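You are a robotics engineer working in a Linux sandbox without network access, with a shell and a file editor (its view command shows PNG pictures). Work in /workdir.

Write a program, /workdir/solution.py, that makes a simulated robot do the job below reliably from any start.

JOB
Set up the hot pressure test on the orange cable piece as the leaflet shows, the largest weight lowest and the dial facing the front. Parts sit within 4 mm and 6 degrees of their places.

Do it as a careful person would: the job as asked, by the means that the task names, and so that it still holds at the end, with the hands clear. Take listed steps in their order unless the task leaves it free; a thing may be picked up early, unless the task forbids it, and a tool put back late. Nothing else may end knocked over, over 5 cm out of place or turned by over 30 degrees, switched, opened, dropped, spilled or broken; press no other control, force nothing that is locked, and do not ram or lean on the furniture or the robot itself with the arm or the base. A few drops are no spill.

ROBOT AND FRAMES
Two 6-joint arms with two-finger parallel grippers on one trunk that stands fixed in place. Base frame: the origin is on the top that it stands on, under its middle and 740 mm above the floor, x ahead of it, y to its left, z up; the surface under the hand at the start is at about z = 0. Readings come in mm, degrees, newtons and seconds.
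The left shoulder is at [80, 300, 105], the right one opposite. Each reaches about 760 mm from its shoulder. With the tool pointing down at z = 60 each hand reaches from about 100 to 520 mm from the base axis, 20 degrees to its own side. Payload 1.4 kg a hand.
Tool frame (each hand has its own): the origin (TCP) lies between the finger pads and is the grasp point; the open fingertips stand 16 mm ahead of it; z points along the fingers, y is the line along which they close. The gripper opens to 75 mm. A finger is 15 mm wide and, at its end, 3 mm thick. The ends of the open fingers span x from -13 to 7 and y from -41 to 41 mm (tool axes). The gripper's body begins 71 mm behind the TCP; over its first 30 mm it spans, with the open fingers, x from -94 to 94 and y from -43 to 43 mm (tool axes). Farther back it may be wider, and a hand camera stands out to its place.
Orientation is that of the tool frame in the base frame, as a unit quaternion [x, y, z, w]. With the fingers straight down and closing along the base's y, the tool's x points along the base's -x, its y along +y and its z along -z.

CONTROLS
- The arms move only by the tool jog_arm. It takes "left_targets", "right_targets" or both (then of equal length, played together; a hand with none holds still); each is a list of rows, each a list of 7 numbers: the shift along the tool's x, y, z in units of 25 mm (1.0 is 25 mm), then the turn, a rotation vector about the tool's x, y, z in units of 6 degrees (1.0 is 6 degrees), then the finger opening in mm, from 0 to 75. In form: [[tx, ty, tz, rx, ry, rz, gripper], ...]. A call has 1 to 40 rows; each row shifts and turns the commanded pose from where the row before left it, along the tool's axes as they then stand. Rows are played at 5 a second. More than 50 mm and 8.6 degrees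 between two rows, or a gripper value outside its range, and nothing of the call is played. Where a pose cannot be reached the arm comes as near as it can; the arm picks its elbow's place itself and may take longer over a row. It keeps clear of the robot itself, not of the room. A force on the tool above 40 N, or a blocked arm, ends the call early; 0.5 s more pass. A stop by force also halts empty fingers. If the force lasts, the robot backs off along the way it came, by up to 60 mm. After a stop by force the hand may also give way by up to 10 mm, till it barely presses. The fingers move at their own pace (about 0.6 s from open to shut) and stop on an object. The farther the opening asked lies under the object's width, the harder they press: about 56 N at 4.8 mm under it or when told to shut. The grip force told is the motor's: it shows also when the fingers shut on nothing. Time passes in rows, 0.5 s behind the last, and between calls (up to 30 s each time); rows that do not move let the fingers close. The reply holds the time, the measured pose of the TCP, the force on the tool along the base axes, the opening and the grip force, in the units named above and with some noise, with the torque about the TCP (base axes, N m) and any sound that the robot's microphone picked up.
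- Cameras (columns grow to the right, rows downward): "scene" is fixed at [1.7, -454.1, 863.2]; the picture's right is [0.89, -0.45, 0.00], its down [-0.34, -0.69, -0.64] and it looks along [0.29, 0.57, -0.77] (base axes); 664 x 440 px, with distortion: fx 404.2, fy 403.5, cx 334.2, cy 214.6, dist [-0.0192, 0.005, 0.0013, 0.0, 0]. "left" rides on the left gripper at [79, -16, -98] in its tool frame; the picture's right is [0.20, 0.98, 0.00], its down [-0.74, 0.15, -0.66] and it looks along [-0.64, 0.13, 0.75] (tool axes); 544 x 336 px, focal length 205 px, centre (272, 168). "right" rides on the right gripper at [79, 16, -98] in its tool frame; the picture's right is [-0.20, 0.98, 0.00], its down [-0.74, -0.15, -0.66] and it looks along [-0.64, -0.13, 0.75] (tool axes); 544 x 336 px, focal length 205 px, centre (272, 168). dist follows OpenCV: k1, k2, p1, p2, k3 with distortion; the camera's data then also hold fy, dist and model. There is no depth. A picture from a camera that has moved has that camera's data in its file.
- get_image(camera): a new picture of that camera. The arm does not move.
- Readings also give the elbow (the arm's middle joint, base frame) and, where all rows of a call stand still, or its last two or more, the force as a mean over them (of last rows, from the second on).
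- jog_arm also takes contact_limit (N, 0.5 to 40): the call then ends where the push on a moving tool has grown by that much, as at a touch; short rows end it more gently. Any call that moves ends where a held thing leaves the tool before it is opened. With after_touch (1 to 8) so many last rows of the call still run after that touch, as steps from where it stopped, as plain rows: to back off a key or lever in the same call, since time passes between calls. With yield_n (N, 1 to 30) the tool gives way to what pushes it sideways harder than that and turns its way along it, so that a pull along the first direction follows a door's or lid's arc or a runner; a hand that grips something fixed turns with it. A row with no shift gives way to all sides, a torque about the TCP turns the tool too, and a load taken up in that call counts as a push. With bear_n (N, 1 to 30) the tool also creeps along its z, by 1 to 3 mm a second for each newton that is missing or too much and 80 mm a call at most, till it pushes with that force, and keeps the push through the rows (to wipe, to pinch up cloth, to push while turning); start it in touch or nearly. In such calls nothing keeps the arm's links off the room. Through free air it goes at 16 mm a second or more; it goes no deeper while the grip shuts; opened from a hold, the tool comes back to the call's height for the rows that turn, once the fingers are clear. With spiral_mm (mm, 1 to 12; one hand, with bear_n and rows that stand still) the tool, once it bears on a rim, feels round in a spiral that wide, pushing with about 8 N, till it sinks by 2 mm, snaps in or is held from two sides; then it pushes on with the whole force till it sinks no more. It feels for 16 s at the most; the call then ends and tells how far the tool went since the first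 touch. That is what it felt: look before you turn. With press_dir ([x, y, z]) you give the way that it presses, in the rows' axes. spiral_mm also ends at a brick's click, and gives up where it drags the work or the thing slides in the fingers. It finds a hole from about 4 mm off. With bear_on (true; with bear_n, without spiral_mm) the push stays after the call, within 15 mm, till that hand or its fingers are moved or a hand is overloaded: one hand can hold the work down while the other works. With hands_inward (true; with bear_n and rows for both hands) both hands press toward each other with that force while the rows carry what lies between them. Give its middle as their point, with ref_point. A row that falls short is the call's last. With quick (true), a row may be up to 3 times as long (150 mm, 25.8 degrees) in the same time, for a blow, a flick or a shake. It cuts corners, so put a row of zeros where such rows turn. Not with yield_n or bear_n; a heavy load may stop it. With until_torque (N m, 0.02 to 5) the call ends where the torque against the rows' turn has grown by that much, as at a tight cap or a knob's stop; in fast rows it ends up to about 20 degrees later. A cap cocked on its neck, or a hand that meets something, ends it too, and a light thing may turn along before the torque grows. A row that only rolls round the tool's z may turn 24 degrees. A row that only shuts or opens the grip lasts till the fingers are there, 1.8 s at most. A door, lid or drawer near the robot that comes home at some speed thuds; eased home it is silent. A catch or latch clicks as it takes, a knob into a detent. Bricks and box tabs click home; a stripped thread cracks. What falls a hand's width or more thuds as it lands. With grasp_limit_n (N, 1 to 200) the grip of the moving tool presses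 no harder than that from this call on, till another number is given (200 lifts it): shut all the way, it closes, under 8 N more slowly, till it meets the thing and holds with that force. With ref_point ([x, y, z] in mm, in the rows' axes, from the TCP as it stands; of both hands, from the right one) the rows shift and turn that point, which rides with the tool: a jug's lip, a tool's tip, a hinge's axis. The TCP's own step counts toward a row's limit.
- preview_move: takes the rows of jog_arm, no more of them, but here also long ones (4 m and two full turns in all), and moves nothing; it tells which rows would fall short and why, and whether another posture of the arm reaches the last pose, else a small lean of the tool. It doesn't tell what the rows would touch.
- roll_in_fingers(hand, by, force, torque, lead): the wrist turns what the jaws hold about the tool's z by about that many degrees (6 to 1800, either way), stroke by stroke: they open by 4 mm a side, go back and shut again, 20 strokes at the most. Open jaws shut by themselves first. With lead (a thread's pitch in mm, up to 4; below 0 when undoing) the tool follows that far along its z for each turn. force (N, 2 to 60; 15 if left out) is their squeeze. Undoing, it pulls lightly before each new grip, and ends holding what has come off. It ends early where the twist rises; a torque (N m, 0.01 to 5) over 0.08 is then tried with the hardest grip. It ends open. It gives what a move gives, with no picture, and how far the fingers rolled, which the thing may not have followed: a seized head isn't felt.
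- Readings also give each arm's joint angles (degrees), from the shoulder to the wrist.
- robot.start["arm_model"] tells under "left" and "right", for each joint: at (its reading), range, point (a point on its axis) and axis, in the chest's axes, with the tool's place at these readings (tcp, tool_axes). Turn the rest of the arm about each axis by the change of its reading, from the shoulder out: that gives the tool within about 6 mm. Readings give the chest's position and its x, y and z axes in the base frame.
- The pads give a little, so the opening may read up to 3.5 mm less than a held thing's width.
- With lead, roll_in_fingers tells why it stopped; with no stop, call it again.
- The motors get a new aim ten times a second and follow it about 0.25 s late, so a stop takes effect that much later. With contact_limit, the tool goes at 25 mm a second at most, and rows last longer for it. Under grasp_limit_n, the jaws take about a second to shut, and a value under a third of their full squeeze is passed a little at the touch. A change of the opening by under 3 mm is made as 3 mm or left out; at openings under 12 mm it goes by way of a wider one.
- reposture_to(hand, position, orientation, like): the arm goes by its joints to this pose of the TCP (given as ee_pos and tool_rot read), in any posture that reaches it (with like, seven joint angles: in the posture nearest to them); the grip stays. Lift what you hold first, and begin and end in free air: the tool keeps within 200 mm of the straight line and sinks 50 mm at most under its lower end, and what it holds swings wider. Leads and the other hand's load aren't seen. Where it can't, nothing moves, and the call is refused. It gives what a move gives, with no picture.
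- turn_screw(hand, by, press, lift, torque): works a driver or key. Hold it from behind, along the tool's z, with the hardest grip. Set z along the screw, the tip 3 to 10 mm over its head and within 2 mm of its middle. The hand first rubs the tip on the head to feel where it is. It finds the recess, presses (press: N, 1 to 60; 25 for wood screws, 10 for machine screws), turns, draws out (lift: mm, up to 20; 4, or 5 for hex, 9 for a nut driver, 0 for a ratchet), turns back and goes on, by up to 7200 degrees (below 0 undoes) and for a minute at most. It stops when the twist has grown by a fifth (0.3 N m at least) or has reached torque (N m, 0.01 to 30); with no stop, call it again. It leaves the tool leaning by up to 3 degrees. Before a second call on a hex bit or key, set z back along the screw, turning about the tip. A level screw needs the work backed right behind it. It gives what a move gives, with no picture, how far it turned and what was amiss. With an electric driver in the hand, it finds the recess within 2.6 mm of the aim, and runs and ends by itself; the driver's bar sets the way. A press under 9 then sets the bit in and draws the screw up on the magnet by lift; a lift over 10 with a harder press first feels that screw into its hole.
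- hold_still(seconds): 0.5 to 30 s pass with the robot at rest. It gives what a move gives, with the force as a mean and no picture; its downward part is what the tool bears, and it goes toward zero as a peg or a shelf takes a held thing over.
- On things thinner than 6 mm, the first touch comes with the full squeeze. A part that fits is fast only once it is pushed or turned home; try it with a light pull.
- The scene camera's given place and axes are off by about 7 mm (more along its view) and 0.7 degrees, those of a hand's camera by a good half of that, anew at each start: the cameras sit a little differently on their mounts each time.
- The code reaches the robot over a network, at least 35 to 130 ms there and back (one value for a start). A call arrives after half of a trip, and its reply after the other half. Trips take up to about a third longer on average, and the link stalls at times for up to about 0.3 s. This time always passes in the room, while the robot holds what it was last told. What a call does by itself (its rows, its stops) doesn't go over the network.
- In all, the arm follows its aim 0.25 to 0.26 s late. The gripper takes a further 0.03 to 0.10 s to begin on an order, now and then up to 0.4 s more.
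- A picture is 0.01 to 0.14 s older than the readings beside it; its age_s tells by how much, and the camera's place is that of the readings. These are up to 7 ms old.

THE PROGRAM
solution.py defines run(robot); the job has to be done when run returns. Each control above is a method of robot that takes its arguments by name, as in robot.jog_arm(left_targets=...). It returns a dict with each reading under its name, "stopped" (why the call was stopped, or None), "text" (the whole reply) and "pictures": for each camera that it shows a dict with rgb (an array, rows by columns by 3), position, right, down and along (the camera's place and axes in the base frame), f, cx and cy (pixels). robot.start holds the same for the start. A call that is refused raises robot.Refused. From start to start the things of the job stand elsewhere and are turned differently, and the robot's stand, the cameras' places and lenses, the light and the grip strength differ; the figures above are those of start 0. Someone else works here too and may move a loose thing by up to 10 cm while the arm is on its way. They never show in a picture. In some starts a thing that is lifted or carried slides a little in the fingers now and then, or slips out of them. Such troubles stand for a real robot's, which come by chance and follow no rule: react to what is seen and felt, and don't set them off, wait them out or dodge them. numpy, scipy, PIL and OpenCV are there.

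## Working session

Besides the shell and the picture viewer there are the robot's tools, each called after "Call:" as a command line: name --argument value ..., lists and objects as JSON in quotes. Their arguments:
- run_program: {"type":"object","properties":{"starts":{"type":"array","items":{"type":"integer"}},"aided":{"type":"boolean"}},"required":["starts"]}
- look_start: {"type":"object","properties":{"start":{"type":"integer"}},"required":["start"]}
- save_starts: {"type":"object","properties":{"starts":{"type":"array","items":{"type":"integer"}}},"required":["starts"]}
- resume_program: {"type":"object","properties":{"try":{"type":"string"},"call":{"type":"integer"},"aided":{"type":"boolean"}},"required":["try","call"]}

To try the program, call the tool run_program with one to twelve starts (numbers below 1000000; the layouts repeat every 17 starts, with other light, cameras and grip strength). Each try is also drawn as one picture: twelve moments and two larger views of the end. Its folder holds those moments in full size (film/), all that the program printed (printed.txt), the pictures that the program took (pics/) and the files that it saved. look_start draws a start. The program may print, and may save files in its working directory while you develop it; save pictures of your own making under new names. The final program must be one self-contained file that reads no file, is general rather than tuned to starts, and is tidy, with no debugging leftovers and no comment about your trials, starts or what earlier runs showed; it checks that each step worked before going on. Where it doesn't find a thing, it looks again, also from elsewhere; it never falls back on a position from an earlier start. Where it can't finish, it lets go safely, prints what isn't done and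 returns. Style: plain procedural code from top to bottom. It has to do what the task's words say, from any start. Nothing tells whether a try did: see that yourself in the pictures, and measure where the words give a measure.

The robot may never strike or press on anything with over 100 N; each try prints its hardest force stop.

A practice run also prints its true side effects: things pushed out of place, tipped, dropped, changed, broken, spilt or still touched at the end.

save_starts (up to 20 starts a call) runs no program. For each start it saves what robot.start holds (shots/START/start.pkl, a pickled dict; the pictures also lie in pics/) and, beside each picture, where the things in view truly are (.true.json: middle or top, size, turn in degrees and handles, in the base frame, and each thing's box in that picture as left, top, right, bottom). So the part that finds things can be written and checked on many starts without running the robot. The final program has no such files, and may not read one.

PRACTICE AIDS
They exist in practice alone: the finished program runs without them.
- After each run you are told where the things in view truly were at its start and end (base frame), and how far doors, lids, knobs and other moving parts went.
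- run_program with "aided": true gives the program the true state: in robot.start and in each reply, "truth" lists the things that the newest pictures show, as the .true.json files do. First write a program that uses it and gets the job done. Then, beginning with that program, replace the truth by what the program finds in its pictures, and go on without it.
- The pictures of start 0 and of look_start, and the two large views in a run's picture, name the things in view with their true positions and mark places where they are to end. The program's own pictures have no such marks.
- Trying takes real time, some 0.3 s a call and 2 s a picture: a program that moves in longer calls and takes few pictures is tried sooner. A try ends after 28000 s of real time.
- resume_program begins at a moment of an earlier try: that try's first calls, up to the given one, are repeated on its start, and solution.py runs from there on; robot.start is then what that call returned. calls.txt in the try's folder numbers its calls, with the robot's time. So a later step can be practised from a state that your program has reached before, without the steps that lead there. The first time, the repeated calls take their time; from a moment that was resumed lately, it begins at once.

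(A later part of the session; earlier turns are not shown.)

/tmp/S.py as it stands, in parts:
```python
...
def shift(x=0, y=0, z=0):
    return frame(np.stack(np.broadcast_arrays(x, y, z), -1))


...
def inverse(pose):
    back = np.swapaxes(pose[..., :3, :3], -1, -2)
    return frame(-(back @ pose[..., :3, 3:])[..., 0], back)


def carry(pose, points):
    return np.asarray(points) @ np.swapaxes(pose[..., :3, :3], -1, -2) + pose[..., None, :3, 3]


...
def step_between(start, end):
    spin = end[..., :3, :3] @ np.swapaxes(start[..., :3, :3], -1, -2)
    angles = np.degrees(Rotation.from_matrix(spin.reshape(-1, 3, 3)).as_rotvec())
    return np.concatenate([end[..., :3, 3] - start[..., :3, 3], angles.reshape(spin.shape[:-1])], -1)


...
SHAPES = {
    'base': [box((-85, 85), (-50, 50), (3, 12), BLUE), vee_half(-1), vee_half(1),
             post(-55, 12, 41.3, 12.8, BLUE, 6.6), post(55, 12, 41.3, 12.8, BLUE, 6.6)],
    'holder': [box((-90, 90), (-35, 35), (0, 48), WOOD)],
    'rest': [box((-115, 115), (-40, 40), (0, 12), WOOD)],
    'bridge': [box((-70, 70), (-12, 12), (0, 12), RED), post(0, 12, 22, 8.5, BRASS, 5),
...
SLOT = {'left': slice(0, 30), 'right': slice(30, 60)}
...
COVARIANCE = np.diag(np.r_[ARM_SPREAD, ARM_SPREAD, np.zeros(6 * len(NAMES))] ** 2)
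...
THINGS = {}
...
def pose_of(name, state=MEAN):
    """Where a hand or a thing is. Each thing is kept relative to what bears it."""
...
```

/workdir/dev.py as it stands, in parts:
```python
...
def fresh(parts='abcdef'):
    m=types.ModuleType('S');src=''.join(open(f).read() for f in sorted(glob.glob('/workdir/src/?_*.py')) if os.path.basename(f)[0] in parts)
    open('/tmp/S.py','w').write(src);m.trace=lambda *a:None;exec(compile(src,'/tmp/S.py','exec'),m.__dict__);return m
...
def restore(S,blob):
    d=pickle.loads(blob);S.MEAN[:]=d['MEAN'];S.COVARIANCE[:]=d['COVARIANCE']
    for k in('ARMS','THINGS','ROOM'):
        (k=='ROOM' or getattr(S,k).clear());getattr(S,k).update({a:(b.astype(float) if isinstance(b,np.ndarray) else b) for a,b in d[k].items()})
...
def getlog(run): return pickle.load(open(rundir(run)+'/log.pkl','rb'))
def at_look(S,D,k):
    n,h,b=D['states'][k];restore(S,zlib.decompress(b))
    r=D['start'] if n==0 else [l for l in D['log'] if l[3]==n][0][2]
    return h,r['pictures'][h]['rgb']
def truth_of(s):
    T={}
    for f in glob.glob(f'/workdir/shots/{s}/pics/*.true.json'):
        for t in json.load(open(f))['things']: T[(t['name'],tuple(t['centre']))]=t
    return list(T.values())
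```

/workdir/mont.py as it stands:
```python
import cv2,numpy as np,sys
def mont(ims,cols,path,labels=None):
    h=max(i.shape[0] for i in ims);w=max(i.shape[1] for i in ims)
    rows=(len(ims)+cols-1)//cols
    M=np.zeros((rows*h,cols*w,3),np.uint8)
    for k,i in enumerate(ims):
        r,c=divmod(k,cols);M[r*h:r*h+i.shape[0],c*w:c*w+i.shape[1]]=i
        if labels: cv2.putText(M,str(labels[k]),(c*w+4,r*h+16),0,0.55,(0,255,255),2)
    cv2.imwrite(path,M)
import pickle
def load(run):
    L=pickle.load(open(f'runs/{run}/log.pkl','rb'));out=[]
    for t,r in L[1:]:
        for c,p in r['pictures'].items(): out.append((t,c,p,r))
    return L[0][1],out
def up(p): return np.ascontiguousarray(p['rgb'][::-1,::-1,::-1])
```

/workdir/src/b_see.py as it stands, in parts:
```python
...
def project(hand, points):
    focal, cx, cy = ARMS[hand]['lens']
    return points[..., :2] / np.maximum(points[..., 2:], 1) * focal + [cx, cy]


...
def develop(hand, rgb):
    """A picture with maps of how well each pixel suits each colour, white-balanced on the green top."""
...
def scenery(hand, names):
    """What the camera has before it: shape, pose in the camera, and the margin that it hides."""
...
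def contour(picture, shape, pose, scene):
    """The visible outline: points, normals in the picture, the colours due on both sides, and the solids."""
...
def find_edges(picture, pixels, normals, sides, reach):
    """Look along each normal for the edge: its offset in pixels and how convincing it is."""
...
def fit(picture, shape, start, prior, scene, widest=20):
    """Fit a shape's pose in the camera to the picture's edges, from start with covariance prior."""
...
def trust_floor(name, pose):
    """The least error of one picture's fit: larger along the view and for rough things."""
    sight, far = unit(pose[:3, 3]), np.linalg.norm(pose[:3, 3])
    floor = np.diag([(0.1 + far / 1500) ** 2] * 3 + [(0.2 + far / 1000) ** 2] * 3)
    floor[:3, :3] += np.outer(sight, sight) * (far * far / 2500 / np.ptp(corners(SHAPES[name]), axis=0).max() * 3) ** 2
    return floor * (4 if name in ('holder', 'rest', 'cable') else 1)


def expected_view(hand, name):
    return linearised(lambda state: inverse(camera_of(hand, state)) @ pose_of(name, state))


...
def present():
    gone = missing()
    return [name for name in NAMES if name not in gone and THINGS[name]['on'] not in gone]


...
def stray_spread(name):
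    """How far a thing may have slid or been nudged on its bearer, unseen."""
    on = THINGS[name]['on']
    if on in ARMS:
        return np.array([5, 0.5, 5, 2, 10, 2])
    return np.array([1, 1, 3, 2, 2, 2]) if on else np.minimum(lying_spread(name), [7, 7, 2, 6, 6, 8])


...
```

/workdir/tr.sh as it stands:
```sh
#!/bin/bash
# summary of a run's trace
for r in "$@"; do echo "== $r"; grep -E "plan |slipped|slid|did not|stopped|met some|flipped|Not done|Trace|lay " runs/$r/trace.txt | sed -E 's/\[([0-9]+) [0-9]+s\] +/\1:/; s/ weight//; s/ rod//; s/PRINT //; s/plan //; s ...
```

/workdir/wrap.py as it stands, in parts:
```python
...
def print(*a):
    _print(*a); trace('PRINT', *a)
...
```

```bash
cd /workdir; cat wrap.py; cat see.py; cat sv.py; python - <<'E'
import json,glob
for f in glob.glob('shots/6/pics/*scene*.true.json'):
    for t in json.load(open(f)): print(t)
E
```

```text
# ================================================================ dev wrapper
import pickle, time, traceback
np.set_printoptions(precision=1, suppress=True, linewidth=200)
LOG = []; NCALL = [0]; T0 = time.time(); TRUTH = {}; TRACE = open('trace.txt', 'w'); _print = print
def print(*a):
    _print(*a); trace('PRINT', *a)
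def trace(*a):
    _print('[%d %.0fs]' % (NCALL[0], time.process_time()), *[round(float(x), 2) if isinstance(x, (float, np.floating)) else x for x in a], flush=True, file=TRACE)
def state():
    return pickle.dumps(dict(MEAN=MEAN, COVARIANCE=COVARIANCE.astype(np.float64), ARMS=ARMS, THINGS=THINGS, ROOM={k: (v.astype(np.float16) if isinstance(v, np.ndarray) else v) for k, v in ROOM.items()}))
class Logged:
    def __init__(s, r): s.r = r; s.start = r.start; s.Refused = r.Refused
    def __getattr__(s, n):
        f = getattr(s.r, n)
        def g(**k):
            r = f(**k); NCALL[0] += 1
            LOG.append((n, k, dict(r), NCALL[0]))
            return r
        return g
_run, _interpret = run, interpret
STATES = []
def interpret(hand, rgb):
    import zlib
    STATES.append((NCALL[0], hand, zlib.compress(state(), 1)))
    p = _interpret(hand, rgb)
    if DEBUG: trace('   look', len(STATES) - 1, hand[0], ' '.join('%s%s%.0f/%d' % (n[:3], {True: '+', False: '-', None: '?'}[v], 100 * p['fits'][n]['score'], p['fits'][n]['count']) for n, v in p['seen'].items() if n in p['fits'] and (v is not None or p['fits'][n]['count'] > 14)))
    return p
DEBUG = True
def run(robot):
    try:
        _run(Logged(robot))
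    except Exception:
        print(traceback.format_exc())
    finally:
        trace('end')
        pickle.dump(dict(start=dict(robot.start), log=LOG, states=STATES, final=state()), open('log.pkl', 'wb'))
from dev import *
# python see.py RUN k1,k2[,..] [scale] [raw]
S=fresh();D=getlog(sys.argv[1]);ims=[];sc=float(sys.argv[3]) if len(sys.argv)>3 else 1.4
for k in map(int,sys.argv[2].split(',')):
    h,rgb=at_look(S,D,k);pic=S.interpret(h,rgb)
    ims.append(draw(S,pic,rgb,sc) if len(sys.argv)<5 else cv2.resize(np.ascontiguousarray(rgb[::-1,::-1,::-1]),None,fx=sc,fy=sc,interpolation=cv2.INTER_CUBIC))
mont(ims,min(2 if sc>1.05 else 3,len(ims)),'v/a.png',sys.argv[2].split(','))
from dev import *
# replay the survey pictures of a run from scratch
for run in sys.argv[1].split(','):
    S=fresh();D=getlog(run);S.set_up(D['start']);s=int(run.split('start')[1]);truth=truth_of(s);first={};ims=[]
    pics=[(h,D['start']) for h in S.SIDE];k=0;log=[l for l in D['log']];last=D['start']
    def one(h,rgb):
        p=S.interpret(h,rgb)
        for n in S.present(): first.setdefault(n,k)
        if len(sys.argv)>2 and str(k) in sys.argv[2].split(','): ims.append(draw(S,p,rgb,1.4))
    for h in S.SIDE: one(h,D['start']['pictures'][h]['rgb']);k+=1
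    for n,a,r,i in log:
        if n=='get_image':
            one(a['camera'],r['pictures'][a['camera']]['rgb']);k+=1
            if k>28: break
        else:
            if min(x[-1][6] for x in a.values())<70: break
            S.take_readings(r)
    E={n:err(S,n,truth) for n in S.THINGS};E={n:e for n,e in E.items() if e is not None};m=np.median(list(E.values()),0)
    print(run,k,'missing',S.missing(),{n[:3]:v for n,v in first.items()},'bad',[(n,(e-m).round()) for n,e in E.items() if np.abs(e-m)[2:].max()>3 or np.abs(e-m).max()>8],flush=True)
    if ims: mont(ims,2,'v/a.png')
time_s
things
```

View /workdir/runs/016_start6/film.png

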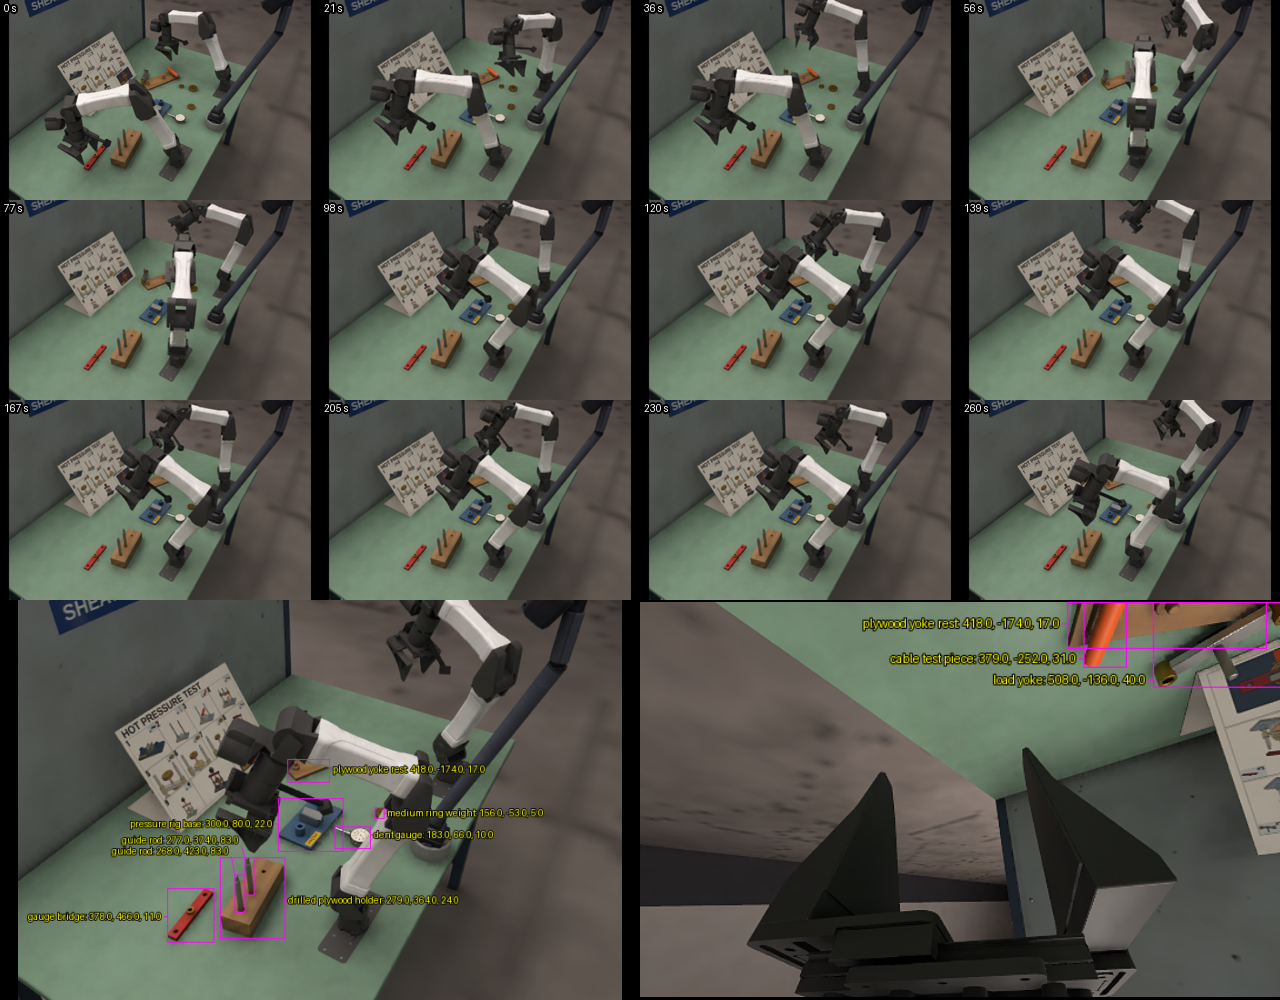

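```bash
cd /workdir; export OMP_NUM_THREADS=1; cat dev.py; python see.py 016_start6 0,2,1,26 1.15
```

```text
import sys,pickle,time,types,glob,os
import numpy as np,cv2
from mont import *
np.set_printoptions(precision=2,suppress=True,linewidth=170)
def fresh(parts='abcdef'):
    m=types.ModuleType('S');src=''.join(open(f).read() for f in sorted(glob.glob('/workdir/src/?_*.py')) if os.path.basename(f)[0] in parts)
    open('/tmp/S.py','w').write(src);m.trace=lambda *a:None;exec(compile(src,'/tmp/S.py','exec'),m.__dict__);return m
TN={'base':'pressure rig base','holder':'drilled plywood holder','rest':'plywood yoke rest','bridge':'gauge bridge','cable':'cable test piece','yoke':'load yoke','large weight':'large ring weight','medium weight':'medium ring weight','small weight':'small ring weight','gauge':'dent gauge','outer rod':'guide rod','inner rod':'guide rod'}
def err(S,name,truth):
    T=S.pose_of(name);e=S.corners(S.SHAPES[name]);c=S.carry(T,[(e.min(0)+e.max(0))/2])[0]
    ts=[t for t in truth if t['name']==TN[name]]
    if not ts: return None
    t=min(ts,key=lambda t:np.linalg.norm(c-t['centre']));yaw=np.degrees(np.arctan2(T[1,0],T[0,0]))
    dy=0 if 'weight' in name or 'rod' in name else (yaw-t['yaw']+90)%180-90
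    return np.r_[c-t['centre']+[0,0,11*(name=='rest')],dy,np.degrees(np.arccos(abs(T[2,2])))-t['tilt']]
def draw(S,pic,rgb,s=2,names=None):
    im=cv2.resize(np.ascontiguousarray(rgb[...,::-1]),None,fx=s,fy=s,interpolation=cv2.INTER_CUBIC);h=pic['hand'];txt=[]
    def one(n,T,col,label):
        P,_,sd,_=S.contour(pic,S.SHAPES[n],T,S.scenery(h,[o for o in S.THINGS if o!=n and not S.THINGS[o]['lost']]));uv=S.project(h,S.carry(T,P))
        for u in uv: cv2.circle(im,tuple(((u+.5)*s*16-8).round().astype(int)),int(5*s),col,-1,cv2.LINE_AA,4)
        if len(uv): txt.append((label,uv.mean(0)*s,col))
    for n in S.THINGS:
        if names and n not in names: continue
        f=pic['fits'].get(n,{});ok=pic['seen'].get(n)
        one(n,S.inverse(S.camera_of(h))@S.pose_of(n),(255,0,255) if ok else (255,255,0) if ok is None else (0,0,255),'%s %.2f/%d'%(n[:3],f.get('score',0),f.get('count',0)))
    for r in pic.get('tried',[]):
        if r['count'] and pic['fits'].get(r['name']) is not r: one(r['name'],r['pose'],(0,255,255),'?%s %.2f'%(r['name'][:3],r['merit']))
    im=np.ascontiguousarray(im[::-1,::-1])
    for l,u,col in txt: cv2.putText(im,l,(int(im.shape[1]-u[0])-30,int(im.shape[0]-u[1])-22),0,.42,col,1,cv2.LINE_AA)
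    return im
import zlib,json
def restore(S,blob):
    d=pickle.loads(blob);S.MEAN[:]=d['MEAN'];S.COVARIANCE[:]=d['COVARIANCE']
    for k in('ARMS','THINGS','ROOM'):
        (k=='ROOM' or getattr(S,k).clear());getattr(S,k).update({a:(b.astype(float) if isinstance(b,np.ndarray) else b) for a,b in d[k].items()})
def rundir(run): return sorted(glob.glob(f'/workdir/runs/{run}'))[-1]
def getlog(run): return pickle.load(open(rundir(run)+'/log.pkl','rb'))
def at_look(S,D,k):
    n,h,b=D['states'][k];restore(S,zlib.decompress(b))
    r=D['start'] if n==0 else [l for l in D['log'] if l[3]==n][0][2]
    return h,r['pictures'][h]['rgb']
def truth_of(s):
    T={}
    for f in glob.glob(f'/workdir/shots/{s}/pics/*.true.json'):
        for t in json.load(open(f))['things']: T[(t['name'],tuple(t['centre']))]=t
    return list(T.values())
```

View /workdir/v/a.png

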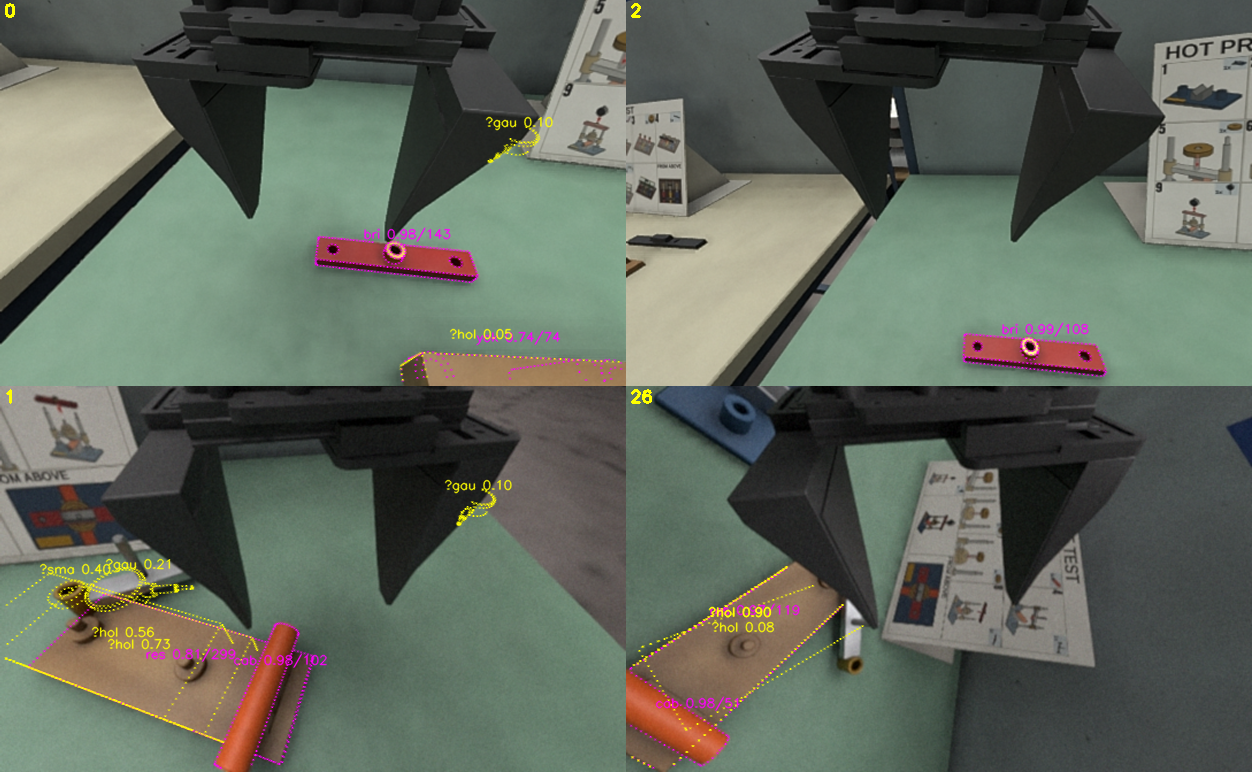

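```bash
cd /workdir; ./tr.sh 016_start0 016_start4 016_start5 016_start9 016_start11 016_start20; grep -v look runs/016_start0/trace.txt | tail -22 | cut -c1-200
```

```text
== 016_start0
16:outer l 10.1|46:inner l 10.0|72:cable r 45.1|101:yoke l 30.3|106:yoke l 30.9|143:large l 19.1|185:medium l 8.9|212:small r 19.6|238:bridge l 17 None lean 36.1|250:lay bridge 24.7 [220. 450.   0.]|260:bridge l 26.8|309:Not done: gauge not in place.|
== 016_start4
4:gauge flipped 0.1 17.3|19:outer r 60.6|51:The outer did not go in.|67:The outer did not go in.|92:inner r 51.1|131:cable l 47.3|158:yoke l 10 None lean 30.0|167:lay yoke 26.6 [260.  197.3   0. ]|183:yoke r 39.3|226:large r 30.8|238:large r 29.5|272:The large did not go in.|289:medium l 39.7|323:The medium did not go in.|347:small l 34.5|359:small l 34.5|376:small r 35.2|406:bridge l 17 None lean 35.0|423:lay bridge 26.0 [450. 210.   0.]|435:bridge l 35.9|451:bridge l 37.0|457:bridge l 39.1|468:bridge l 39.2|474:bridge l 39.0|565:Not done: bridge, gauge not in place.|
== 016_start5
12:outer r 20.0|43:inner r 20.4|70:cable r 0.6|101:yoke r 10 None lean 0.6|105:yoke r 10 None lean 2.5|113:lay yoke 24.3 [188.6  47.8  11.4]|125:yoke r 10 None lean 20.3|140:lay yoke 26.9 [170.   57.3   0. ]|153:yoke l 10 None lean 16.2|161:yoke l 10 None lean 34.7|174:lay yoke 26.8 [419.  216.4   0. ]|189:yoke l 10 None lean 43.0|206:yoke l 10 None lean 45.3|216:yoke l 10 None lean 29.2|227:yoke l 10 None lean 46.1|238:yoke l 10 None lean 32.5|249:yoke l 10 None lean 32.3|260:yoke l 10 None lean 14.1|271:Not done: yoke, large, medium weight, small weight, bridge, gauge not in place.|
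== 016_start9
12:outer l 19.5|24:slid 12.0 0.9 0.6|46:inner l 20.1|72:slid 30.0 0.8 0.2|76:cable r 45.3|106:yoke l 42.6|147:large r 29.1|178:medium l 13.7|212:small r 14.8|219:small r 15.2|242:bridge r 26.8|272:gauge l 8.8|284:gauge r 9.0|289:gauge l 9.0|290:gauge r 9.0|294:gauge l 10.9|295:gauge r 53 None lean 10.9|312:lay gauge 23.7 [ 260. -220.   10.]|326:gauge r 29.5|368:The l arm stopped: stopped in row 6 (left hand): the force on the tool passed its limit at 40 N (the readings are from after the stop)|
== 016_start11
12:outer l 10.0|40:The outer did not go in.|60:inner l 19.8|85:cable r 0.4|108:yoke r 30.0|144:large r 10.5|185:medium l 13.5|213:small r 14.4|237:bridge r 35.8|243:bridge r 35.3|277:gauge r 53 None lean 0.2|286:lay gauge 23.1 [ 220. -170.   10.]|295:gauge r 29.9|300:The r arm has met something.|301:gauge r 29.6|306:The r arm has met something.|307:gauge r 9.4|339:gauge l 40.9|
== 016_start20
17:outer l 10.0|42:inner l 10.2|69:slid 28.0 0.9 0.7|73:cable r 45.5|95:The cable did not go in.|114:yoke r 30.0|154:large r 19.1|184:medium r 14.0|221:small r 15.6|248:bridge l 17.4|273:gauge l 53 None lean 30.2|292:lay gauge 23.7 [ 260. -170.   10.]|304:gauge r 30.0|337:gauge l 51.0|
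[295 72s] via -999.0 92.64 [130. 510.  10.]
[297 73s] direct gauge 904 -944.6
[297 73s] via -999.0 92.63 [130. 510.  10.]
[299 75s] direct gauge 901 -944.6
[299 75s] via -999.0 75.56 [ 190. -480.   10.]
[301 76s]       strayed inner rod [ 0.  0. -0.] 13.15 5.99 0.86
[301 78s] direct gauge 901 -944.6
[301 78s] via -999.0 80.18 [ 410. -450.   10.]
[303 80s] direct gauge 901 -944.61
[303 80s] via -999.0 80.19 [ 410. -450.   10.]
[305 82s] direct gauge 897 -944.61
[305 83s] via -999.0 80.18 [ 410. -450.   10.]
[309 84s] seated? outer rod [ 0.3 -0.5 -0.7  0.2 -0.  -0.1]
[309 84s] seated? inner rod [ 0.1  0.5  0.1 -1.2  0.7 -0.1]
[309 84s] seated? cable [-0.2  0.4 -0.4  0.4  0.1 -0.2]
[309 84s] seated? yoke [ 0.6  0.6 -0.4 -0.1 -0.3  0.1]
[309 84s] seated? large weight [ 0.9  1.7  0.   0.5 -0.4 -0.2]
[309 84s] seated? medium weight [ 0.9  1.1 -1.2  0.6 -0.1 -0.1]
[309 84s] seated? small weight [ 0.4  0.3 -0.3  1.  -0.4 -0. ]
[309 84s] seated? bridge [ 0.8  0.8  0.6 -0.1  0.9 -0.1]
[309 84s] PRINT Not done: gauge not in place.
[309 84s] end
```

```bash
cd /workdir; export OMP_NUM_THREADS=1; grep gau runs/016_start0/trace.txt | head -30 | cut -c1-170; python - <<'E'
from dev import *
S=fresh();D=getlog('016_start0');restore(S,D['final'])
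for n in S.THINGS: print(n,S.THINGS[n]['on'],S.THINGS[n]['lost'],S.pose_of(n)[:3,3],S.pose_of(n)[:3,0],S.pose_of(n)[:3,2])
for t in truth_of(0): print(t['name'],t['centre'],t['yaw'],t.get('tilt'))
E
```

```text
[0 2s]    look 0 l hol+80/184 gau+73/188
[2 3s]    look 2 l hol+79/107 gau+87/98 out+89/61 inn+84/65
[6 5s]    look 4 r hol+92/44 res+99/49 gau+91/95 bas+79/273 bri+94/112 med+79/31
[8 6s]    look 5 r bas+88/198 res+99/76 med+93/44 gau+80/77
[12 9s]    look 7 l bas+85/34 hol+98/102 gau+84/76 out+96/40 inn+92/27
[16 10s]    look 9 r bas+85/204 bri+72/85 med+98/18 gau+78/50 yok+72/126
[46 15s]    look 16 l bas+90/160 res+94/74 cab+74/57 yok+90/131 lar+95/29 med+98/41 sma+98/27 gau+98/19 out+95/80
[49 17s]    look 17 l hol+87/120 gau+89/74 inn+86/76
[52 17s]    look 18 l hol+81/149 gau+87/106 inn+86/89
[55 18s]    look 19 l hol+85/130 gau+86/73 inn+83/67
[57 18s]    look 20 l bas+75/230 hol+97/46 res+95/81 cab+89/53 med+98/38 gau+81/127 out+96/80 inn+91/67
[59 19s]    look 21 l bas+74/248 hol+88/58 res+96/81 cab+90/56 med+98/40 gau+77/129 out+94/84 inn+93/67
[68 20s]    look 22 l bas+79/287 hol+98/52 res+95/83 cab+84/52 med+98/41 gau+74/133 out+95/66 inn+98/41
[72 21s]    look 23 l bas+76/218 hol+96/61 res+99/79 cab+83/53 yok+75/84 lar+98/16 med+98/37 gau+75/124 out+95/74 inn+97/74
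[87 24s]    look 27 r bas+84/364 hol+96/42 res+84/118 cab+77/47 yok+73/25 med+95/55 gau+76/126 out+84/39 inn+80/80
[89 25s]    look 28 r bas+85/364 hol+96/41 res+84/123 cab+73/48 med+96/55 gau+80/126 out+88/29 inn+76/72
[97 25s]    look 29 r bas+82/329 hol+94/41 res+84/124 cab+80/51 med+98/56 gau+78/113 out+77/16 inn+69/58
[101 26s]    look 30 r bas+81/307 hol+99/68 res+85/111 cab+96/108 yok+73/80 med+99/47 gau+78/120 out+81/21 inn+81/58
[122 32s]    look 35 l bas+80/29 hol+82/104 res+97/59 cab+98/29 yok+93/260 gau+83/105 out+95/42 inn+98/65
[128 32s]    look 36 l bas+98/19 hol+78/87 res+97/52 cab+98/26 yok+96/259 gau+79/108 out+98/41 inn+97/61
[139 32s]    look 37 l bas+87/183 hol+86/84 res+95/70 cab+91/74 yok+97/264 gau+81/121 out+91/72 inn+80/73
[143 33s]    look 38 l bas+91/74 hol+86/105 res+98/77 cab+93/31 yok+98/192 gau+78/111 out+81/64 inn+91/62
[225 47s]    look 58 r bas+70/117 hol+98/91 bri+93/49 cab+99/34 yok+80/133 lar+99/57 sma+89/31 gau+75/119 out+87/53 inn+88/55
[227 48s]       strayed gauge [-8.5  0.   1.8] 39.0 20.3 0.76
[227 48s]    look 59 r bas+78/164 hol+97/78 bri+92/51 cab+97/41 yok+73/130 lar+89/68 sma+98/17 gau+76/124 out+87/56 inn+91/58
[234 49s]    look 60 r bas+96/137 hol+94/50 bri+90/55 cab+96/59 yok+77/178 lar+88/80 sma+66/18 gau+66/122 out+94/65 inn+91/65
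[238 50s]    look 61 r bas+87/123 hol+94/102 bri+95/56 cab+97/59 yok+92/123 lar+92/70 gau+75/115 out+76/17 inn+86/49
[282 59s] direct gauge 904 -944.5
[285 60s]    look 74 r bas+81/196 res+99/73 bri+90/30 cab+75/59 yok+90/36 lar+84/15 gau+95/20 out+74/37
[285 61s] direct gauge 905 -944.55
holder None False [364.48 396.6   -0.24] [0.25 0.97 0.  ] [ 0. -0.  1.]
gauge None False [384.96 264.08  10.07] [ 0.81 -0.58  0.  ] [0.58 0.81 0.01]
rest None False [ 415.89 -218.27   -0.  ] [ 0.13  0.99 -0.  ] [0.01 0.   1.  ]
outer rod base False [291.6   23.95  14.26] [ 0.87 -0.5   0.  ] [-0. -0.  1.]
inner rod base False [291.41 134.92  14.88] [ 0.87  0.5  -0.02] [0.01 0.02 1.  ]
cable base False [291.09  79.85  45.56] [-1.  0.  0.] [ 0. -0.  1.]
base None False [291.36  79.38   0.37] [-0. -1.  0.] [-0.  0.  1.]
bridge base False [291.81  80.53 150.01] [-0. -1.  0.] [0.01 0.   1.  ]
medium weight base False [292.07  80.68  91.13] [-0.71  0.71  0.  ] [-0.   -0.01  1.  ]
large weight base False [292.09  81.23  80.4 ] [-0.   -1.   -0.01] [-0.01 -0.01  1.  ]
small weight base False [291.51  79.9  101.81] [0.97 0.26 0.01] [-0.01 -0.02  1.  ]
yoke base False [291.83  80.11  56.46] [ 0. -1.  0.] [-0.01  0.    1.  ]
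guide rod [388.0, 454.0, 83.0] -104.0 0
guide rod [376.0, 406.0, 83.0] -104.0 0
cable test piece [412.0, -302.0, 31.0] -7.0 0
load yoke [469.0, 67.0, 37.0] 174.0 0
large ring weight [165.0, -126.0, 6.0] -69.0 0
medium ring weight [286.0, -73.0, 5.0] -113.0 0
small ring weight [140.0, -208.0, 4.0] -76.0 0
gauge bridge [153.0, 290.0, 11.0] -78.0 0
dent gauge [394.0, 265.0, 10.0] -35.0 90
drilled plywood holder [373.0, 396.0, 24.0] -104.0 0
plywood yoke rest [423.0, -215.0, 17.0] -97.0 0
pressure rig base [300.0, 80.0, 22.0] -90.0 0
leaflet [669.0, 93.0, 133.0] -92.0 0
```

```bash
cd /workdir; export OMP_NUM_THREADS=1; awk -F'[[ ]' '$2>=404 && $2<=500' runs/016_start4/trace.txt | cut -c1-190
```

```text
[406 71s]    look 97 r bas+74/69 hol+99/117 bri+97/94 cab+96/82 yok+86/71 lar+87/56 gau+82/67 out+86/53 inn+90/48
[406 71s] seated? small weight [ 2.3  0.3 -0.  -0.  -0.2 -0.1]
[406 71s] direct bridge 9 -944.67
[406 72s] via 101.05 104.23 [450. 210.   0.]
[406 72s] plan bridge left 17 None lean 35.05
[410 72s]    look 98 l bas+86/115 hol+98/98 bri+89/158 cab+90/47 yok+78/103 lar+88/23 inn+90/69
[410 72s] pick bridge off [ 0.  -0.2 -0.   0.  -0.  -0. ] to go [ 28.2 -26.5 -70.6   0.6   1.3   0.1]
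[417 73s]    look 99 l bas+78/121 hol+93/106 bri+75/215 yok+97/59 inn+79/32
[417 73s] pick bridge off [-0.  -0.3  0.   0.  -0.   0. ] to go [ 0.5  1.9  1.1  0.2 -0.1  0.4]
[419 73s] gap 16.5 17
[421 73s]       strayed bridge [ 0.1  0.4 -9. ] 86.46 -41.77 0.9
[421 73s]       strayed yoke [-0. -0. -0.] 20.08 14.42 0.7
[421 73s]    look 100 l bas+79/107 hol+96/99 bri+90/178 yok+70/81 inn+88/47
[423 74s]    look 101 l bas+68/126 hol+95/98 bri+90/177 yok+68/81 inn+96/51
[423 74s] lay bridge 26.03 [450. 210.   0.]
[425 74s]    look 102 l bas+68/162 hol+86/42 bri+91/176 cab+84/70 yok+77/140 lar+93/40 med+89/19 sma+94/19 inn+76/30
[431 74s]    lag [-1.6  0.3  0.5] [0.7 0.8 0.3]
[435 74s]       strayed inner rod [-0.  0.  6.] 11.33 4.82 0.67
[435 74s]    look 103 l bas+80/182 hol+85/30 bri+93/163 cab+77/58 yok+83/153 lar+89/35 med+77/15 sma+96/27 gau+83/15 out+90/54 inn+67/43
[435 75s] direct bridge 9 104.22
[435 75s] plan bridge left 17 base lean 35.95
[438 75s]    look 104 l bas+82/169 res+86/31 bri+77/209 cab+78/50 yok+79/123 lar+96/31 med+83/15 sma+82/26 gau+88/90 out+94/43
[438 75s] pick bridge off [-0.4 -0.   0.  -0.4  0.3  0.1] to go [ 29.2 -29.  -63.8   0.    1.1  -0.1]
[441 75s]       strayed bridge [36.  0.  0.] 80.75 48.99 0.72
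[441 76s]    look 105 l bas+74/158 bri+72/279 cab+77/61 yok+89/127 lar+77/18 gau+70/71 out+62/16
[441 76s] pick bridge off [ 5.2 -5.9 -1.  -3.4  1.7  0.2] to go [ 5.6 -4.  -2.4 -2.8  1.6  0.1]
[447 76s] gap 22.9 17
[451 76s]       strayed bridge [0. 0. 0.] 48.9 -21.99 0.93
[451 77s]    look 106 l bas+82/102 res+99/78 bri+93/97 cab+65/18 yok+67/43 gau+89/79 inn+79/42
[451 77s] direct bridge 10 103.38
[451 77s] plan bridge left 17 base lean 37.04
[453 77s]       strayed bridge [18.  0.  0.] 61.31 51.86 0.73
[453 77s]    look 107 l bas+83/156 hol+83/44 res+93/62 bri+73/214 cab+91/25 yok+87/72 gau+72/58 out+87/48
[453 77s] pick bridge off [-1.3 -1.7 -0.3 -1.3  0.9  0.2] to go [ 21.5 -40.9 -61.9  -1.3   0.9   0.3]
[456 78s]       strayed bridge [18.  0.  0.] 72.71 45.51 0.71
[456 78s]    look 108 l bas+85/161 hol+96/60 res+84/51 bri+71/244 yok+83/55 gau+63/57 out+81/18
[456 78s] pick bridge off [  7.4 -15.2  -2.1  -3.6   2.9   0.5] to go [  8.9 -12.1  -2.8  -2.1   2.1   0.5]
[457 78s] direct bridge 10 102.22
[457 78s] plan bridge left 17 base lean 39.15
[459 79s]       strayed bridge [0. 0. 0.] 59.02 42.68 0.69
[459 79s]    look 109 l bas+83/174 hol+89/46 res+95/59 bri+69/230 cab+85/44 yok+81/91 lar+98/18 gau+66/63 out+85/50
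[459 79s] pick bridge off [-7.5  8.1 -0.5 -1.6  1.  -0. ] to go [ 10.4 -34.3 -59.7  -1.8   1.2   0. ]
[463 81s]    look 110 l bas+76/160 hol+96/57 res+79/48 bri?53/250 cab+98/22 yok+88/82 gau+64/58 out+86/26
[463 81s] pick bridge off [-7.5  8.2 -0.6 -1.7  1.  -0. ] to go [-0.4  0.3 -1.1  0.4 -0.1 -0.2]
[464 81s] gap 23.5 17
[468 81s]       strayed bridge [-18.   0.   0.] 74.13 -26.16 0.94
[468 81s]    look 111 l bas+83/112 res+98/62 bri+94/142 yok+67/42 inn+80/44
[468 81s] direct bridge 10 101.98
[468 81s] plan bridge left 17 base lean 39.22
[470 82s]    look 112 l bas+84/175 hol+93/27 res+89/89 bri+77/172 yok+82/86 gau+57/66 out+66/16 inn+79/44
[470 82s] pick bridge off [-0.8  0.5  1.6  1.4 -1.2  0.4] to go [  9.1 -47.1 -57.1   1.7  -0.9   0.6]
[473 83s]       strayed bridge [36.  0.  0.] 84.13 39.0 0.73
[473 83s]       strayed gauge [ 4.4  0.  41.5] 15.05 8.69 0.78
[473 83s]    look 113 l bas+79/125 hol+98/41 res+83/62 bri+73/255 yok+81/70 gau+78/42 inn+61/17
[473 83s] pick bridge off [  5.2 -12.6   1.   -0.2   2.    0.1] to go [  7.4 -10.9  -3.2  -1.2   3.5  -0.4]
[474 83s] direct bridge 10 102.1
[474 83s] plan bridge left 17 base lean 39.05
[476 84s]       strayed bridge [-18.   0.   0.] 49.04 9.18 0.71
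[476 84s]       strayed gauge [-4.4  0.  41.5] 17.23 4.1 0.69
[476 84s]    look 114 l bas+84/183 hol+96/27 res+91/81 bri+71/185 yok+75/91 gau+69/76 out+86/25 inn+85/42
[476 84s] pick bridge off [-5.8  9.6  0.1  0.8 -2.   0.5] to go [  0.  -37.7 -58.1   0.8  -2.    0.5]
[480 85s]    look 115 l bas+79/127 hol+96/40 res+84/63 bri+63/267 yok+83/68 gau+70/58 inn+66/16
[480 85s] pick bridge off [-5.9  9.7  0.5  0.2 -1.2  0.4] to go [ 1.9  0.8 -0.  -0.5  0.5 -0.2]
[483 85s] gap 17.1 17
[485 86s]    look 116 l bas+81/160 res+90/66 bri-32/216 yok+82/83 gau+58/59 out+89/36
[487 88s]    look 117 l bas+79/175 res+91/69 bri-35/217 yok+93/79 gau+58/61 out+86/37
[487 88s] insert bridge merit 24.29
[489 89s]    look 118 l bas+94/35 hol+99/94 bri-32/218 yok-12/28 lar+61/40 sma+84/16 out+85/26
[489 89s] over [-0.7  0.2 17.3  0.7  1.   0.1]
[494 90s]    look 119 l bas+88/36 hol+96/98 bri-30/217 yok-0/30 lar+61/44 out+99/24
[494 90s] over [ 0.3 -0.9 11.4 -0.1 -0.1 -0. ]
[496 90s]    lag [-0.1  0.1 -1.2] [ 3.8 -3.1  1.9]
[497 91s]    look 120 l bas+76/29 hol+99/113 bri-35/216 cab+99/48 yok?44/28 lar?50/49 out+79/28
[497 91s] down [-0.1 -0.5 -2.5  0.1  0.  -0.2] [ 3.8 -3.1  1.9]
```

```bash
cd /workdir; export OMP_NUM_THREADS=1; python see.py 016_start4 100,104,105,107,115,116 1.15
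```

```text
(no output)
```

View /workdir/v/a.png

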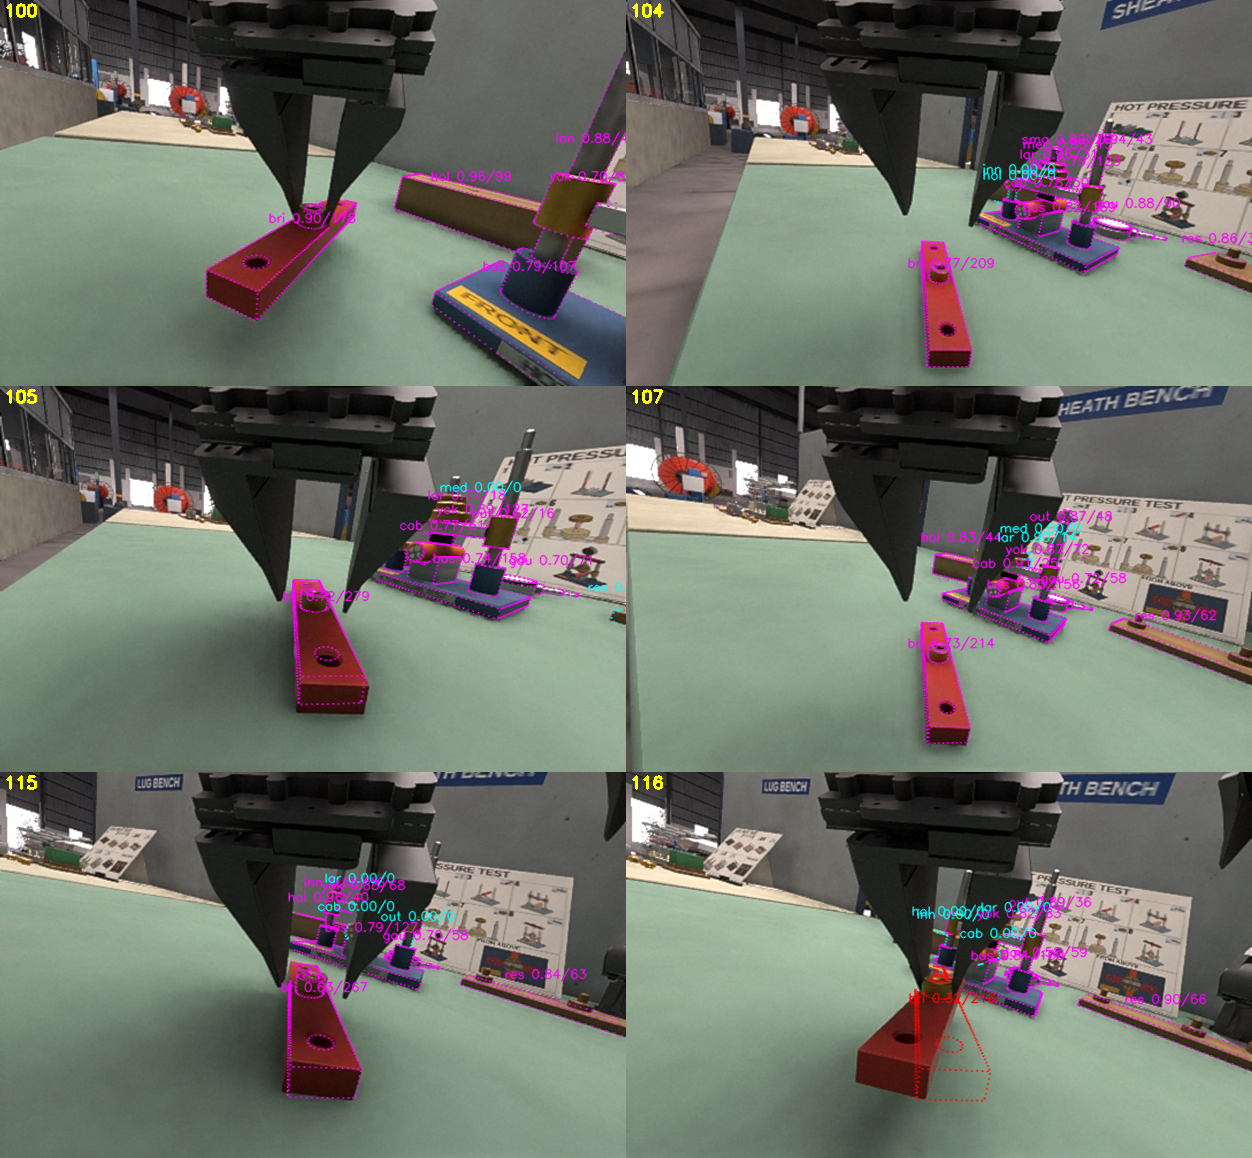

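```bash
cd /workdir; export OMP_NUM_THREADS=1; cat > t1.py <<'E'
from dev import *
S=fresh();D=getlog('016_start4');ims=[]
for k in (105,):
    h,rgb=at_look(S,D,k);pic=dict(S.develop(h,rgb),seen={},fits={},tried=[]);name='bridge'
    start,slopes=S.expected_view(h,name);scene=S.scenery(h,[o for o in S.present() if o!=name])
    prior=slopes@S.COVARIANCE@slopes.T+S.trust_floor(name,start);print(np.sqrt(np.diag(prior)))
    own=slopes[:,S.SLOT[name]];wide=prior+own*S.stray_spread(name)**2@own.T
    for lab,st,pr in [('first',start,prior)]+[(a,start@S.shift(a),wide) for a in (0,-18,18,36)]:
        r=S.fit(pic,S.SHAPES[name],st,pr,scene);print(lab,r['score'],r['count'],r['evidence'],r['misfit'],S.step_between(np.eye(4),S.inverse(start)@r['pose']))
        if lab in('first',36):
            P,N,sd,so=S.contour(pic,S.SHAPES[name],r['pose'],scene);uv=S.project(h,S.carry(r['pose'],P));off,mer=S.find_edges(pic,uv,N,sd,2)
            s=4;im=cv2.resize(np.ascontiguousarray(rgb[...,::-1]),None,fx=s,fy=s,interpolation=cv2.INTER_CUBIC)
            tell=(sd[0]!=sd[1])&(sd!=S.MIRROR).all(0)
            for u,o,m,t in zip(uv,off,mer,tell): cv2.circle(im,tuple(((u+.5)*s).astype(int)),2,(255,255,0) if not t else (0,255,0) if m>.3 and abs(o)<1 else (255,0,255),-1)
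            c=(uv.mean(0)*s).astype(int);ims.append(np.ascontiguousarray(im[max(c[1]-330,0):c[1]+330,c[0]-250:c[0]+250][::-1,::-1]))
mont(ims,2,'v/a.png')
E
python t1.py
```

```text
[0.56 0.61 0.79 0.49 0.49 0.59]
first 0.6742765172599461 248 48.6055015880455 10.056750753914244 [ 0.07 -1.7   0.24  0.14  0.   -0.06]
0 0.6893428866835886 253 54.61908355861908 0.41895359468860666 [ 0.39 -1.9   0.04 -0.2  -0.06 -0.08]
-18 0.7032917654922373 264 60.76772506413904 7.33464170633337 [ 0.33 -1.89  0.07 -0.16 -0.04 -0.1 ]
18 0.6832495767728765 250 52.166698044391566 6.58045762730572 [ 0.43 -1.9   0.03 -0.23 -0.09 -0.06]
36 0.741601025565141 277 90.34090236350784 35.46252615234028 [11.84 -4.05 -2.83 -4.31 -0.35  0.11]
```

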